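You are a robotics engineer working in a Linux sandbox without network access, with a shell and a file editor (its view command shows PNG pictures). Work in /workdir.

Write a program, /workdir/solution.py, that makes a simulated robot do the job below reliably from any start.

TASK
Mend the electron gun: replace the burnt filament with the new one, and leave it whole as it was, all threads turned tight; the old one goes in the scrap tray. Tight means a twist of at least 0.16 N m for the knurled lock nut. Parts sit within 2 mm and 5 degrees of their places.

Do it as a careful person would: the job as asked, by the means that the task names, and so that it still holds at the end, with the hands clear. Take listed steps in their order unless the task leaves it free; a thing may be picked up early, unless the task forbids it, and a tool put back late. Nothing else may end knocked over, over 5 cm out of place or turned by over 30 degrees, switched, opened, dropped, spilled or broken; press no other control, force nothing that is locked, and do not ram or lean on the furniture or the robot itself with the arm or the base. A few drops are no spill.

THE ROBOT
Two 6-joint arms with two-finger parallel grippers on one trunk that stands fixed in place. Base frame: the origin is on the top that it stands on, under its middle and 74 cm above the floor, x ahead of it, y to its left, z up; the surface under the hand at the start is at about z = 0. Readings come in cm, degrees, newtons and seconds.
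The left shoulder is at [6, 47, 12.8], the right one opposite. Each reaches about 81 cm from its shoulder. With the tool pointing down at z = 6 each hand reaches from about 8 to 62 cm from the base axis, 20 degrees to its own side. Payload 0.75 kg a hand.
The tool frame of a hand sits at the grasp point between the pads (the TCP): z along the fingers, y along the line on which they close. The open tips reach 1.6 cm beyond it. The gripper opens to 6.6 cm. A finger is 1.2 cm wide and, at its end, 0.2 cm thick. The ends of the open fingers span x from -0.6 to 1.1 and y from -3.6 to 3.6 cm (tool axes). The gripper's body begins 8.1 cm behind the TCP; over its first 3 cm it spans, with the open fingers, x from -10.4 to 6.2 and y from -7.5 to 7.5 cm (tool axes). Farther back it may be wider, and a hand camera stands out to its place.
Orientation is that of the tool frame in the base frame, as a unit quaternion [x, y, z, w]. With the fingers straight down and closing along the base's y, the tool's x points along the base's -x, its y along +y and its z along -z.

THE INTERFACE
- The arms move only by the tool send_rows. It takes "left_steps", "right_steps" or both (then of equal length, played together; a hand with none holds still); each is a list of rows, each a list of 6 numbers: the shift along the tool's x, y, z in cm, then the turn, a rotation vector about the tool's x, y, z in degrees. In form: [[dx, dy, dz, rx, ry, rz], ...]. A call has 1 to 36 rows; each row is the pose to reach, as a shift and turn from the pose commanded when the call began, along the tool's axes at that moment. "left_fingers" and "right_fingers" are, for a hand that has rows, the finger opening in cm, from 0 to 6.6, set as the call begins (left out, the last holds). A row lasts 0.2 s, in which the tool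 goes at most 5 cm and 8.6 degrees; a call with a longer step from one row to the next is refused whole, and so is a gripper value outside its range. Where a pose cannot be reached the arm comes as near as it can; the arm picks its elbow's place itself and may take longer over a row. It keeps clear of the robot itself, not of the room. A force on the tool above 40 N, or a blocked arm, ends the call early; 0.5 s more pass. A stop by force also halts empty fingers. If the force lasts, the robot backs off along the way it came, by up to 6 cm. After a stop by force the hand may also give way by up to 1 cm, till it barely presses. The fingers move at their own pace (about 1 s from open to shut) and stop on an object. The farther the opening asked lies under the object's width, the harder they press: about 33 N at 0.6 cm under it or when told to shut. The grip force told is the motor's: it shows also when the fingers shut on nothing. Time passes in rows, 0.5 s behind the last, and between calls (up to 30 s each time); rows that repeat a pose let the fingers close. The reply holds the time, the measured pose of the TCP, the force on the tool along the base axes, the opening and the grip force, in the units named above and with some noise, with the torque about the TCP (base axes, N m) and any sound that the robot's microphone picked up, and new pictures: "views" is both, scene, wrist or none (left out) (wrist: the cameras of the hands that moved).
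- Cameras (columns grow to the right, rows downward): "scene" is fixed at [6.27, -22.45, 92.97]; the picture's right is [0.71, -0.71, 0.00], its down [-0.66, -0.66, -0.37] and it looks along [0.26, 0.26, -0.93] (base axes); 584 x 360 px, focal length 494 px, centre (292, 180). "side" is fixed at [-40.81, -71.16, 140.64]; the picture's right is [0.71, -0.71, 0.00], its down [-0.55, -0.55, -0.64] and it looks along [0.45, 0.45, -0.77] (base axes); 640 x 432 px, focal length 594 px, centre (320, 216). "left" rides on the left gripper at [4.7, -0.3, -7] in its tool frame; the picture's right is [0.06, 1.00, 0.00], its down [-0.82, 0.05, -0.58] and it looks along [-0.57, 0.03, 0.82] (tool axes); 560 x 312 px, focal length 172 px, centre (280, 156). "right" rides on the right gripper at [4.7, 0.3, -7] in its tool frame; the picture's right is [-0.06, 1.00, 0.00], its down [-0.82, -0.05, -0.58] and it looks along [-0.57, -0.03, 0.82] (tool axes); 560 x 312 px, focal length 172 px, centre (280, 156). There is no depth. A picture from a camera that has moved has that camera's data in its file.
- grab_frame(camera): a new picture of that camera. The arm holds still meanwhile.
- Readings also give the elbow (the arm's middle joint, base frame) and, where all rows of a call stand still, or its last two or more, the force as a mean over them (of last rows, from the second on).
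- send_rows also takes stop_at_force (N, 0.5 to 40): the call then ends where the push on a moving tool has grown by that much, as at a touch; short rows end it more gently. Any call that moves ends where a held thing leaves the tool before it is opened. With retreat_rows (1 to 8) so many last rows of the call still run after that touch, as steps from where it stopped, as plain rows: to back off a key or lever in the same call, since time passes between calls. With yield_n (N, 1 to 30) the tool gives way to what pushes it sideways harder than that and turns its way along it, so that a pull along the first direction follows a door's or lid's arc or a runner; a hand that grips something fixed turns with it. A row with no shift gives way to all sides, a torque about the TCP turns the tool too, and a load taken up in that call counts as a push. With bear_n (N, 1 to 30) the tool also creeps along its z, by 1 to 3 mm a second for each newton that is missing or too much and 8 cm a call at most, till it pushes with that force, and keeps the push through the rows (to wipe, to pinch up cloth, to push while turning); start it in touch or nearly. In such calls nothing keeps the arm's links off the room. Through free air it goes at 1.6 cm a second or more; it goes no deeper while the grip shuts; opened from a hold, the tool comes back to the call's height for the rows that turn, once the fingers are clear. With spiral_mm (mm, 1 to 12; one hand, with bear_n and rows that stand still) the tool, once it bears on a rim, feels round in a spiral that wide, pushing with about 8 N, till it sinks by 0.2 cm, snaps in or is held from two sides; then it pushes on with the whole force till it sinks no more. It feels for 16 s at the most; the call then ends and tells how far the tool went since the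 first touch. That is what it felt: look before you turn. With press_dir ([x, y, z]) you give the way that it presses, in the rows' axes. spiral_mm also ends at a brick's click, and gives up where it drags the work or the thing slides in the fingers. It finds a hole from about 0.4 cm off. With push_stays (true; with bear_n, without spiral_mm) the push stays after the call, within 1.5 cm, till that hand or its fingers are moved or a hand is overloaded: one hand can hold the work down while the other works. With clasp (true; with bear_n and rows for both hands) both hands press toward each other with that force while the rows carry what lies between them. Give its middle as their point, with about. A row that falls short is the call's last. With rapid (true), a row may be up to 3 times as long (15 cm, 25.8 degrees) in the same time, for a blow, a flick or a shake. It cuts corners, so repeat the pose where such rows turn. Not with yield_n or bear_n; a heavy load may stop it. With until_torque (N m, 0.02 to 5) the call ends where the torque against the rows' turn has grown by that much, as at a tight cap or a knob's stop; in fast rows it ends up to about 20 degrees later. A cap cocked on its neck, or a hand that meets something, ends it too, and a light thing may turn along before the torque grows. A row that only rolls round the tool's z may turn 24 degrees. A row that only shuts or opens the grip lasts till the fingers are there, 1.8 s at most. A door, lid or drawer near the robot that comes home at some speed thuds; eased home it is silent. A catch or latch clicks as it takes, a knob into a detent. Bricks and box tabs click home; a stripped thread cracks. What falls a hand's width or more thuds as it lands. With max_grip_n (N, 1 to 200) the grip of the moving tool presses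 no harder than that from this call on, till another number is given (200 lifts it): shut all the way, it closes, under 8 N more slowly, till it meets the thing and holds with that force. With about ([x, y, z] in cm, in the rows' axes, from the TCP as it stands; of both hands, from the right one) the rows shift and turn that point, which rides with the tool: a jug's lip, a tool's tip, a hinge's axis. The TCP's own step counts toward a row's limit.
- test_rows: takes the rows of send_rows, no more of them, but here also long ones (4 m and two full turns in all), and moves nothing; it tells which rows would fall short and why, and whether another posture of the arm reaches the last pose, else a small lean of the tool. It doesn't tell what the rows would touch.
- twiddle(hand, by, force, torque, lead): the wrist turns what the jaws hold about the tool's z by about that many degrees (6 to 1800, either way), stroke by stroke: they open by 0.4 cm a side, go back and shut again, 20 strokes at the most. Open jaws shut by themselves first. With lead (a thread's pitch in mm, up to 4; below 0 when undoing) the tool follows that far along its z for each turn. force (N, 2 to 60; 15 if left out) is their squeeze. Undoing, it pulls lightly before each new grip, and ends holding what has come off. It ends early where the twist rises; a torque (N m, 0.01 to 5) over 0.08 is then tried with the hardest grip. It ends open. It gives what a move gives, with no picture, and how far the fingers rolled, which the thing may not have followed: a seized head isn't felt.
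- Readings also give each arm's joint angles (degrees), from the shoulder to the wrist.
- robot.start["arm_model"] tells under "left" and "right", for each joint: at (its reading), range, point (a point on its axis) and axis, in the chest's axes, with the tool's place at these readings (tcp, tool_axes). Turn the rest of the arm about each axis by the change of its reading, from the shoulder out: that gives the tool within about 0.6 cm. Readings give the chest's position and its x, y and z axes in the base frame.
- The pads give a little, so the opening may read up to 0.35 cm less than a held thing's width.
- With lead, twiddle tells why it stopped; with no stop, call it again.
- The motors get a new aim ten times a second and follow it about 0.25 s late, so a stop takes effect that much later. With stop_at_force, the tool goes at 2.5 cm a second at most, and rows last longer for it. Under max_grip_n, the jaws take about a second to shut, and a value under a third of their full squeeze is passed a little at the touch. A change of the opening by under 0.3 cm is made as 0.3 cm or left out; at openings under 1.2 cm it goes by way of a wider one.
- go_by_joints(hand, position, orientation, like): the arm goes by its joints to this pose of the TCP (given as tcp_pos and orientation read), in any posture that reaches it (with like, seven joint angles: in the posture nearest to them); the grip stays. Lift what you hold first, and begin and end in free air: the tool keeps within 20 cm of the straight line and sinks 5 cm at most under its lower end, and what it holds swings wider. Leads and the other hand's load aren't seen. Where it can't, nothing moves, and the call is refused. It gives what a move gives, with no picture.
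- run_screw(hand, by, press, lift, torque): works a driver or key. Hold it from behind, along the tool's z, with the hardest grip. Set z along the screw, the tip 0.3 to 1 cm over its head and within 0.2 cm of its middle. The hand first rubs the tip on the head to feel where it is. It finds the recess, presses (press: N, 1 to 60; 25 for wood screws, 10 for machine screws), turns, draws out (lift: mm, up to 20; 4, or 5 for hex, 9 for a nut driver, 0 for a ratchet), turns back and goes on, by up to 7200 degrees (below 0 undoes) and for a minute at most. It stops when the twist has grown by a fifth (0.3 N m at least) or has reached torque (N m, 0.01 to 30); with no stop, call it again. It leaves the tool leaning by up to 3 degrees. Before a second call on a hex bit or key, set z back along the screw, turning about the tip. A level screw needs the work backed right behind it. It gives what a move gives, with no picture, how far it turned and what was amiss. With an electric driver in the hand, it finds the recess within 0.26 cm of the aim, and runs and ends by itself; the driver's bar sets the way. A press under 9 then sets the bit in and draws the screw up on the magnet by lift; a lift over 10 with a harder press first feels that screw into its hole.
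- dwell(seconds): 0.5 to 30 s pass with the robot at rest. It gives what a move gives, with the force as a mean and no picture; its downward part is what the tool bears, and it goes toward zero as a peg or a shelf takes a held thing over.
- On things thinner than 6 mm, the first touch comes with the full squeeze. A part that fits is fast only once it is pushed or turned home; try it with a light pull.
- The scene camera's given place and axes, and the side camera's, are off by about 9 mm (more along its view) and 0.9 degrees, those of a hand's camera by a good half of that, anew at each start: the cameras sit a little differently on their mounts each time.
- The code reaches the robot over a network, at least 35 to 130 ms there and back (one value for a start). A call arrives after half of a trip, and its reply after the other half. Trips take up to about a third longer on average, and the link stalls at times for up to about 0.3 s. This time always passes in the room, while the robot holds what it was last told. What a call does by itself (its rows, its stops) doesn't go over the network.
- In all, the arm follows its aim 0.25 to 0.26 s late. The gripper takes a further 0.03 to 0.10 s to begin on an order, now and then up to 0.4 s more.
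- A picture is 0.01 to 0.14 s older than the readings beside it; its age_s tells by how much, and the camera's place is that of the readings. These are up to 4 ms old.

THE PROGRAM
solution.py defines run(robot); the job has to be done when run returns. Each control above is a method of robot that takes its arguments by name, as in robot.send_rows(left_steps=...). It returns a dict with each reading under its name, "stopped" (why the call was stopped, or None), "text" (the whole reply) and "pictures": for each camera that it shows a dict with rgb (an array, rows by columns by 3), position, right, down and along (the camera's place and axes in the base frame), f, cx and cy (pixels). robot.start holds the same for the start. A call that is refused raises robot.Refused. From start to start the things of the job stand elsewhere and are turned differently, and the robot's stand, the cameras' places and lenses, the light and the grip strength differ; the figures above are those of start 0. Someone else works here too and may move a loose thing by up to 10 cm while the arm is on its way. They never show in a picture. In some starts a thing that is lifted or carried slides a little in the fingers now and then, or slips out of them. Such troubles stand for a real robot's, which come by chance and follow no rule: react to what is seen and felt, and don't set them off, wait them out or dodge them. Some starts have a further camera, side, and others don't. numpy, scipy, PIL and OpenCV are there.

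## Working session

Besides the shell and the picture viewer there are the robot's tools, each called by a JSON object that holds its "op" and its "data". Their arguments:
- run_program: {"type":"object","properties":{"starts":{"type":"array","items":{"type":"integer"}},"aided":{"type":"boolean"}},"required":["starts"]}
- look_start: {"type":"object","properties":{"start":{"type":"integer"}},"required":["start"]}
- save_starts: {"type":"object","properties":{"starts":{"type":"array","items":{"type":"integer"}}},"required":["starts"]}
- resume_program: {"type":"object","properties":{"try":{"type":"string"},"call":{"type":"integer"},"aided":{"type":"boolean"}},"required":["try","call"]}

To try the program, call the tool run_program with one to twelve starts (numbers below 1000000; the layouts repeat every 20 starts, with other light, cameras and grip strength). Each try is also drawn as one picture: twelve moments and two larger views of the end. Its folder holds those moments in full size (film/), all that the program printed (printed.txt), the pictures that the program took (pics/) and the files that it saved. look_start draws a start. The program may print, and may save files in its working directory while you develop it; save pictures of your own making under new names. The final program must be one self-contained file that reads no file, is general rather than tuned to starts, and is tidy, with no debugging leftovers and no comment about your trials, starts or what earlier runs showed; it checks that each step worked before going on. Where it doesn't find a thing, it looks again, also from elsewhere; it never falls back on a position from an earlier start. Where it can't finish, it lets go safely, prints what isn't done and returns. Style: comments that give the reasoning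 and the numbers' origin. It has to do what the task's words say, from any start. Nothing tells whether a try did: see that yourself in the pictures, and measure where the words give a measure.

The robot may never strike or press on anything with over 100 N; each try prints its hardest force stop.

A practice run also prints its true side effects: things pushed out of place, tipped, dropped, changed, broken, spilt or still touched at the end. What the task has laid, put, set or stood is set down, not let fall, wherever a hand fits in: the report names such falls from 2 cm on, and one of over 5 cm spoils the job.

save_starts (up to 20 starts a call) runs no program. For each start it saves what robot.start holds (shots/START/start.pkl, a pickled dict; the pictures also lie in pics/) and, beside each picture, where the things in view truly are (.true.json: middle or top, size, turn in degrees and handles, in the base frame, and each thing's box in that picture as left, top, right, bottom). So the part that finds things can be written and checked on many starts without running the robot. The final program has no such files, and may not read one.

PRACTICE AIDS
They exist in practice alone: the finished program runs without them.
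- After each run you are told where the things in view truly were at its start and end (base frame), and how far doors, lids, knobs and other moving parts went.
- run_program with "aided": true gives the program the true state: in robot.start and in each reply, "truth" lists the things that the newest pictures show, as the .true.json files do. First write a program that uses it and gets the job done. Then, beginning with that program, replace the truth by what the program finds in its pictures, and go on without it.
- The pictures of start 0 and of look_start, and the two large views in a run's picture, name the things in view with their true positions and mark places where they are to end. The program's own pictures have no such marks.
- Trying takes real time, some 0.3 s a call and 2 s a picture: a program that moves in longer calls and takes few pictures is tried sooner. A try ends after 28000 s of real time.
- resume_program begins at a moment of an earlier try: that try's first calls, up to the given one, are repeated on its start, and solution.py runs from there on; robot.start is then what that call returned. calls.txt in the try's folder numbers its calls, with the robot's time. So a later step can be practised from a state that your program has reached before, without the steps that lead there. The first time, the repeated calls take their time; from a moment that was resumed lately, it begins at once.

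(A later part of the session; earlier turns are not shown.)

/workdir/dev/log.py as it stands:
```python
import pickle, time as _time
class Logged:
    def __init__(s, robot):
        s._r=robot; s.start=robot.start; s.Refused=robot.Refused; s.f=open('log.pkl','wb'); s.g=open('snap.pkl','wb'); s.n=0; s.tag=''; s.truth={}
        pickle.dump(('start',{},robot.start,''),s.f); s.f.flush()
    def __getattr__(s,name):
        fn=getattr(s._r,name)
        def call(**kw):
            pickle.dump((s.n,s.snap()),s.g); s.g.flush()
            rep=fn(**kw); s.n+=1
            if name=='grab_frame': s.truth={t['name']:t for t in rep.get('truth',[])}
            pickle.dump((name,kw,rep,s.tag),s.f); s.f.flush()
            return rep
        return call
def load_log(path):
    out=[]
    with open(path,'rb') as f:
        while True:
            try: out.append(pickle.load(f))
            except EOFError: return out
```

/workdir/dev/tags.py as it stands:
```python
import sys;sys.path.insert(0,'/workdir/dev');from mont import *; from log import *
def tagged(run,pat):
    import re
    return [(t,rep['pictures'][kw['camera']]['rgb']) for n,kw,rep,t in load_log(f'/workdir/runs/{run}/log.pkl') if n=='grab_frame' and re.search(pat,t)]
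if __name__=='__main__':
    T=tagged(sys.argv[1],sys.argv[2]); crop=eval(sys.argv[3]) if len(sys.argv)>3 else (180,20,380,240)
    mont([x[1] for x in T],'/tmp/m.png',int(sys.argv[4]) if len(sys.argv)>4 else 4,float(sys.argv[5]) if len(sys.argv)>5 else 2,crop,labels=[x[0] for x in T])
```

```bash
cd /workdir && cat runs/018_start1/notes.txt | grep -v '^[0-9]*:        ' | cut -c1-220 | head -105
```

```text
58: touch [0.17 0.17 0.90] [12.82 0.16 -0.80 12.82 0.31 0.80]
71: touch [-0.18 -0.12 -0.06] [11.96 0.05 0.60 11.87 0.10 -0.10 11.86 0.25 0.90 11.86 0.40 3.30]
72: calib right 22 16 0.16 0.61 [23.04 -0.63] [0.03 -0.01] -0.48 [0.19 0.17 0.06 -1.77 0.35 -1.64] [0.05 0.31 0.15 -0.18 -0.15 -0.13] [0.00 0.13 -0.09]
72: calib left 22 16 0.16 0.61 [23.04 -0.63] [0.03 -0.01] -0.48 [0.23 -0.04 0.13 0.48 -1.34 2.81] [-1.07 0.17 0.25 0.44 0.67 -0.16] [-0.00 -0.13 0.00]
80: on gun? dust cap [0.01 -0.06 -0.05] 0.81 0.80 True
82: pre dust cap [0.01 0.03 -0.00] 0.80
93: gripped dust cap miss [0.07 0.18 -0.03] w 4.60 in hand [0.08 -0.01 1.79] [-0.49 -0.32 -0.04] -0.34 0.87
94: lifted [0.03 0.04 2.75]
96: hold [0.08 0.02 1.79] [-0.65 -0.20 -0.04] -0.29 0.79
96: park [21.54 -13.63] 1.00 0.00
106: set dust cap True [0.06 0.09 -0.04] [-3.80 -5.90 8.10]
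109: lifted [-0.03 0.04 4.05]
109:   T cap [23.0, -0.5, 8.5] y-90.0 t0; cap [24.3, -6.4, 13.2] y-90.0 t1; nut [23.0, -0.5, 7.3] y-90.0 t0;
115: on gun? lock nut [-0.00 -0.02 0.06] 0.78 0.73 True
117: pre lock nut [0.01 -0.02 -0.00] 0.75
124: gripped lock nut miss [-0.01 0.10 -0.03] w 5.33 in hand [-0.01 -0.02 1.90] [1.51 -0.43 -89.76] -0.39 0.77
127: unscrew 0 [0.09 -0.04 8.32] 0.01 [-2.80 -7.00 -12.30] -0.01
135: unscrew 1 [0.03 0.07 8.07] 0.02 [-0.20 2.10 -11.50] 0.00
143: unscrew 2 [0.13 -0.07 8.53] 0.02 [0.40 4.70 -6.20] 0.04
151: unscrew 3 [0.06 0.04 8.52] 0.01 [-4.30 -6.60 -14.80] -0.02
160: unscrew 4 [0.01 0.13 7.71] 0.00 [1.50 4.90 -9.10] -0.08
169: unscrew 5 [0.02 0.12 8.34] 0.01 [1.10 2.90 -12.00] -0.07
178: unscrew 6 [0.62 -0.91 10.13] 0.07 [1.20 2.50 -4.60] -0.04
187: unscrew 7 [0.19 -0.07 8.47] 0.10 [2.10 4.20 -4.20] 0.00
196: unscrew 8 [0.17 -0.06 8.78] 0.12 [3.30 4.80 -3.40] 0.08
204: unscrew 9 [0.09 -0.02 8.75] 0.24 [-0.50 -0.80 -4.40] -0.05
205: lifted [-0.02 -0.15 3.83]
208: SLID? [0.11 -0.00 0.04] 0.58 0.77
208: hold [0.04 -0.02 2.05] [0.70 0.08 -89.76] -0.28 0.92
208: park [29.04 -13.63] 1.00 0.00
220: set lock nut True [-0.11 0.27 -0.17] [-3.30 -6.20 4.90]
223: lifted [-0.12 0.01 4.13]
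223:   T nut [31.9, -6.5, 12.9] y-44.0 t0;
229: on gun? grid cap [0.03 -0.07 -0.08] 0.21 0.74 True
231: pre grid cap [-0.04 -0.01 0.00] 0.70
240: gripped grid cap miss [0.05 0.29 -0.02] w 3.92 in hand [0.03 -0.01 2.24] [0.32 0.66 0.03] -0.03 0.74
241: lifted [0.02 -0.03 2.97]
243: hold [0.02 -0.02 2.24] [0.33 0.55 0.03] -0.00 0.88
243: park [14.04 -13.63] 1.00 0.00
253: set grid cap True [0.28 0.20 0.00] [-1.50 -5.80 4.00]
256: lifted [0.19 0.10 4.12]
256:   T cap [17.0, -6.6, 13.0] y119.0 t0;
262: on gun? centring collar [-0.02 0.04 0.02] 2.19 0.84 True
264: pre centring collar [0.03 0.01 0.01] 0.90
269: gripped centring collar miss [-0.03 0.03 0.03] w 3.29 in hand [-0.07 -0.03 1.99] [0.15 -1.58 0.26] -0.05 0.73
270: lifted [0.10 0.00 2.84]
273: hold [-0.07 -0.01 2.00] [0.12 -1.57 0.26] 0.06 0.74
273: park [21.54 -21.13] 1.00 0.00
283: set centring collar True [0.12 0.06 -0.12] [-3.00 -4.70 6.80]
286: lifted [0.01 0.03 4.26]
286:   T collar [24.6, -13.9, 12.9] y-83.0 t1; spacer [24.6, -13.9, 13.6] y-82.0 t1; filament [23.0, -0.5, 7.9] y-89.0 t0;
294: on gun? burnt filament [0.00 -0.01 0.02] 4.77 0.94 True
296: pre burnt filament [0.06 -0.01 -0.00] 0.84
296: spin -84.00 2.32
302: gripped burnt filament miss [-0.07 0.03 0.08] w 2.44 in hand [-0.01 0.09 1.84] [-0.38 0.33 84.45] -0.16 0.80
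303: lifted [-0.06 0.11 3.48]
305: tray [36.24 22.91] [36.88 22.44]
305: hold [-0.01 0.09 1.84] [-0.49 0.31 84.61] -0.17 0.82
316: set burnt filament True [-0.12 -0.41 0.01] [-3.30 2.20 6.90]
319: lifted [-0.14 -0.11 4.01]
328: examined new filament [32.32 -2.53 0.77] 3.69 0.83 True
328: upright [32.28 -2.54 0.72] 0.76 0.57
330: pre new filament [0.02 0.00 -0.00] 0.93
330: spin -6.00 3.42
339: gripped new filament miss [-0.29 -0.09 -0.16] w 2.43 in hand [-0.31 -0.02 1.61] [-1.08 -0.63 6.85] 0.49 0.90
340: lifted [-0.05 0.01 3.26]
344: hold [-0.31 -0.02 1.61] [-1.19 -0.68 5.46] 0.47 0.86
344: target [0.03 0.03 -0.00] 90.58 0.57
359: lowered new filament [-0.02 0.01 0.00] 3 True [0.13 -0.04 -0.06] [-2.80 -9.00 5.60]
362: lifted [0.04 -0.02 3.28]
366: on gun? new filament [0.05 0.00 -0.03] 1.00 0.65 True
366:   T filament [23.0, -0.5, 7.9] y90.0 t0;
374: examined centring collar [21.69 -21.04 -0.05] 0.39 0.91 True
374: upright [21.68 -21.03 -0.05] 0.92 -0.17
376: pre centring collar [-0.02 -0.01 0.01] 0.95
386: gripped centring collar miss [-0.18 -0.09 -0.09] w 3.25 in hand [-0.27 0.03 1.82] [-0.40 -1.68 -0.12] 0.16 0.62
387: lifted [-0.12 -0.11 3.46]
391: hold [-0.25 -0.01 1.83] [-0.37 -1.45 -0.12] 0.22 0.74
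391: target [0.03 -0.04 0.00] 89.52 0.48
414: lowered centring collar [-0.03 -0.01 0.01] 1 True [-0.03 0.02 -0.01] [-2.90 -5.20 6.10]
417: lifted [-0.03 -0.09 2.66]
421: on gun? centring collar [-0.10 -0.05 0.08] 3.24 0.87 True
421:   T filament [23.0, -0.5, 7.9] y91.0 t0; collar [23.0, -0.6, 8.0] y-82.0 t0; spacer [23.0, -0.5, 8.7] y-81.0 t0;
429: examined grid cap [14.45 -13.37 -0.06] 0.61 0.88 True
429: upright [14.46 -13.38 -0.06] 0.87 0.23
431: pre grid cap [-0.02 0.01 0.00] 0.89
441: gripped grid cap miss [0.09 0.04 0.05] w 3.92 in hand [-0.00 0.01 2.39] [-0.90 0.10 0.10] 0.28 0.91
442: lifted [0.00 -0.20 3.47]
446: hold [-0.01 0.00 2.39] [-0.89 0.21 0.10] 0.17 0.79
446: target [-0.03 0.00 0.02] 89.50 0.86
469: lowered grid cap [0.03 -0.01 0.00] 4 True [0.01 0.05 -0.03] [-1.40 -4.60 3.50]
472: lifted [0.00 0.11 2.58]
476: on gun? grid cap [-0.03 0.04 -0.01] 1.28 0.76 True
476:   T filament [23.0, -0.5, 7.9] y90.0 t0; collar [22.9, -0.5, 8.0] y-82.0 t0; spacer [22.9, -0.5, 8.7] y-82.0 t0; cap [22.9, -0.4, 8.5] y118.0 t0;
484: examined lock nut [28.83 -13.31 -0.14] 0.89 0.92 True
484: upright [28.86 -13.31 -0.14] 0.93 0.18
486: pre lock nut [-0.00 0.03 0.01] 0.97
491: gripped lock nut miss [-0.23 -0.01 -0.03] w 5.16 in hand [-0.30 -0.02 1.88] [-0.22 -0.97 -0.04] 0.11 0.95
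492: lifted [-0.07 -0.03 3.32]
496: hold [-0.28 -0.01 1.87] [-0.17 -0.78 -0.04] 0.03 0.86
496: target [-0.05 0.06 -0.00] 89.52 0.67
521: lowered lock nut [-0.02 0.03 0.01] 2 True [0.03 -0.04 -0.15] [-1.70 -6.80 5.50]
522: tighten 0 [0.09 0.40 8.54] [1.50 1.70 -1.30] 0.18
527: tighten 1 [0.10 -0.33 8.64] [0.20 -1.80 7.90] 0.19
532: tighten 2 [0.08 0.32 8.82] [3.80 7.20 -1.00] 0.18
```

```bash
cd /workdir && for s in 2 3 6; do echo == $s; tail -4 runs/018_start$s/notes.txt | cut -c1-200; tail -2 runs/018_start$s/printed.txt| cut -c1-200; done; grep -n "new filament\|target\|hold\|spin" runs/018_start3/notes.txt | sed -n 8,50p | cut -c1-200; python3 - <<'E'
import sys; sys.path.insert(0,'dev')
from log import *
for r in ('017_start0','018_start1','018_start2','018_start3','018_start6'):
    L=load_log(f'runs/{r}/log.pkl')
    g=[rep['right_grip_force'] for n,kw,rep,t in L[1:] if 'right_grip_force' in rep]
    print(r,len(L),max(g),L[-1][2].get('t'))
    if r[-1] in '36':
        for n,kw,rep,t in L[-2:]:
            print('  ',n,t,rep.get('t'),rep.get('right_tcp_pos'),rep.get('left_tcp_pos'),rep['stopped'],len(kw.get('right_steps',[])))
E
```

```text
== 2
297: set burnt filament True [-0.14 -0.23 0.07] [-1.90 3.30 6.20]
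300: lifted [-0.15 -0.10 4.03]
310: examined new filament [9.32 3.55 1.00] 27.38 0.61 True
312: pre new filament [0.00 0.00 0.00] 0.00
    raise Trouble(f"the {part.name} is no longer where it was")
<run_path>.Trouble: the new filament is no longer where it was
== 3
357: examined centring collar [21.08 -20.97 0.01] 1.66 0.85 True
357: upright [21.12 -20.95 -0.00] 0.85 -0.39
359: pre centring collar [0.01 0.02 0.01] 0.71
369: gripped centring collar miss [-0.09 0.07 -0.09] w 3.31 in hand [-0.06 -0.07 1.82] [-0.38 -1.06 0.11] 0.13 0.83
    raise Dropped(f"the part left the {self.side} hand")
<run_path>.Dropped: the part left the right hand
== 6
544: examined lock nut [28.63 -13.44 -0.13] 0.54 0.96 True
544: upright [28.65 -13.44 -0.14] 0.95 0.18
546: pre lock nut [0.01 0.00 0.01] 0.99
551: gripped lock nut miss [-0.11 0.01 0.03] w 5.17 in hand [-0.14 0.03 1.92] [0.33 -1.26 -0.64] 0.13 0.93
    raise Dropped(f"the part left the {self.side} hand")
<run_path>.Dropped: the part left the right hand
59:311: pre new filament [0.00 -0.01 0.00] 1.00
60:311: spin -90.00 2.84
61:319: gripped new filament miss [-0.04 -0.02 0.07] w 2.45 in hand [-0.23 -0.11 1.82] [-25.10 -27.27 90.67] 0.47 0.79
64:324: hold [-0.11 -0.16 1.97] [-23.91 -28.15 96.69] 0.47 0.67
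65:324: target [-0.00 0.02 -0.00] 90.17 0.78
66:343: lowered new filament [0.01 0.02 0.01] 4 True [-0.07 -0.09 -0.13] [4.40 5.80 11.00]
69:350: on gun? new filament [-0.03 -0.01 0.04] 1.68 0.78 True
017_start0 671 33.7 None
018_start1 590 33.6 1115.2
018_start2 313 33.7 None
018_start3 371 31.6 717.7
   grab_frame shut centring collar None None None None 0
   send_rows shut centring collar 717.7 [21.37, -19.96, 4.83] [21.79, 38.29, 25.0] stopped in row 8 (right hand): the held thing left the tool; the commanded pose is now the measured one 12
018_start6 553 29.2 1043.7
   grab_frame shut lock nut None None None None 0
   send_rows shut lock nut 1043.7 [28.14, -13.03, 5.55] [21.56, 39.17, 24.71] stopped in row 11 (right hand): the held thing left the tool; the commanded pose is now the measured one 12
```

```bash
cd /workdir && grep -v '^[0-9]*:        ' runs/018_start6/notes.txt | sed -n '1,4p;55,95p' | cut -c1-200; python3 dev/holdcheck.py 'sight new' 018_start6 018_start3 018_start1; python3 dev/tags.py 018_start6 'sight new' '(200,60,360,220)' 3 2.5
```

```text
58: touch [0.10 0.27 0.96] [12.90 0.14 -1.70 12.88 0.27 0.90]
72: touch [-0.11 -0.06 -0.08] [11.99 0.11 -0.10 11.86 0.13 0.00 11.85 0.27 3.20 11.84 0.41 4.30]
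73: calib right 22 16 0.15 0.39 [23.07 -0.75] [-0.00 0.00] -0.63 [0.33 0.09 -0.35 -2.64 1.17 -1.62] [0.26 -0.12 -0.25 0.17 -0.22 -0.08] [-0.02 0.10 -0.35]
73: calib left 22 16 0.15 0.39 [23.07 -0.75] [-0.00 0.00] -0.63 [-0.07 -0.31 -0.05 1.83 -1.46 -0.38] [-0.15 -0.02 0.41 -0.36 -0.07 0.03] [0.02 -0.10 0.01]
295: tray [30.03 17.01] [32.18 15.96]
297: tray [32.18 15.96] [32.13 16.00]
297: hold [-0.04 0.07 1.60] [-0.51 -0.34 86.00] -0.19 0.73
306: set burnt filament True [-0.10 -0.33 0.11] [-3.10 4.10 6.60]
309: lifted [-0.05 -0.24 3.99]
319: examined new filament [21.55 -21.07 0.98] 6.97 0.46 False
324: examined new filament [45.75 8.02 0.51] 32.99 0.45 False
336: examined new filament [27.18 -3.50 1.79] 1.45 0.80 True
336: upright [27.16 -3.50 1.80] 0.74 0.47
338: pre new filament [-0.01 0.03 0.00] 0.97
338: spin -27.00 3.68
346: gripped new filament miss [0.07 -0.26 -0.02] w 2.45 in hand [0.14 0.03 1.73] [-0.70 -0.11 4.59] 0.48 0.77
347: lifted [0.01 0.01 3.32]
349: hold [0.12 0.04 1.73] [-0.74 -0.59 5.95] 0.50 0.79
349: target [-0.00 0.04 -0.01] 89.05 0.41
356: lowered new filament [-0.03 0.01 0.00] 2 True [-0.04 -0.02 0.80] [-0.80 -2.70 5.90]
357: lifted [0.04 -0.04 1.15]
359: hold [0.12 0.04 1.73] [-0.79 -1.03 6.11] 0.47 0.80
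359: target [-0.02 0.03 -0.01] 89.76 0.48
369: lowered new filament [0.00 -0.01 0.00] 1 True [0.07 -0.10 0.67] [-0.60 -3.00 6.40]
370: lifted [0.02 -0.06 1.22]
372: hold [0.11 0.04 1.74] [-0.86 -1.46 6.40] 0.43 0.81
372: target [-0.03 0.01 -0.01] 89.70 0.50
387: lowered new filament [0.01 0.02 0.00] 8 True [0.04 0.06 0.79] [-1.40 -5.00 3.50]
388: lifted [0.00 0.00 1.24]
390: hold [0.11 0.04 1.74] [-0.94 -1.83 6.61] 0.41 0.81
390: target [-0.00 0.02 -0.01] 88.97 0.49
404: lowered new filament [-0.02 -0.12 0.00] 8 True [0.02 -0.09 0.82] [-0.80 -1.30 6.60]
405: lifted [-0.01 -0.05 1.01]
407: hold [0.08 0.06 1.74] [-0.89 -2.02 8.62] 0.41 0.75
407: target [0.00 0.03 -0.01] 88.22 0.57
426: lowered new filament [-0.03 -0.02 0.00] 8 True [0.14 -0.11 0.02] [-0.30 -1.70 7.20]
429: lifted [-0.01 -0.10 3.18]
433: on gun? new filament [0.42 -0.77 0.47] 8.36 0.18 True
433:   T filament [23.0, -0.5, 7.9] y87.0 t0;
440: examined centring collar [21.58 -20.76 -0.05] 0.60 0.89 True
440: upright [21.56 -20.77 -0.05] 0.87 -0.10
442: pre centring collar [-0.01 0.01 0.00] 0.91
451: gripped centring collar miss [-0.10 -0.16 -0.06] w 3.29 in hand [-0.17 0.04 1.82] [-0.44 -1.99 0.04] -0.02 0.72
452: lifted [-0.09 -0.13 3.56]
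456: hold [-0.14 0.03 1.82] [-0.43 -1.72 0.04] -0.10 0.72
start6 349 sight new filament err(tool) [ 0.01 -0.03 -0.06] tilt 0.4/2 yaw 88.0/89.0 sw 0.50 su 0.79
start6 359 sight new filament err(tool) [-0.01 -0.03 -0.05] tilt 0.5/2 yaw 89.1/90.0 sw 0.47 su 0.80
start6 372 sight new filament err(tool) [-0.03  0.04 -0.  ] tilt 0.2/1 yaw 89.3/90.0 sw 0.43 su 0.81
start6 390 sight new filament err(tool) [ 0.05 -0.02 -0.06] tilt 0.6/1 yaw 89.5/90.0 sw 0.41 su 0.81
start6 407 sight new filament err(tool) [-0.04  0.02 -0.08] tilt 0.4/1 yaw 86.8/86.0 sw 0.41 su 0.75
start3 324 sight new filament err(tool) [-0.07  0.03  0.17] tilt 2.5/3 yaw -95.5/84.0 sw 0.47 su 0.67
start1 344 sight new filament err(tool) [-0.06 -0.05  0.01] tilt 0.0/1 yaw 91.0/92.0 sw 0.47 su 0.86
```

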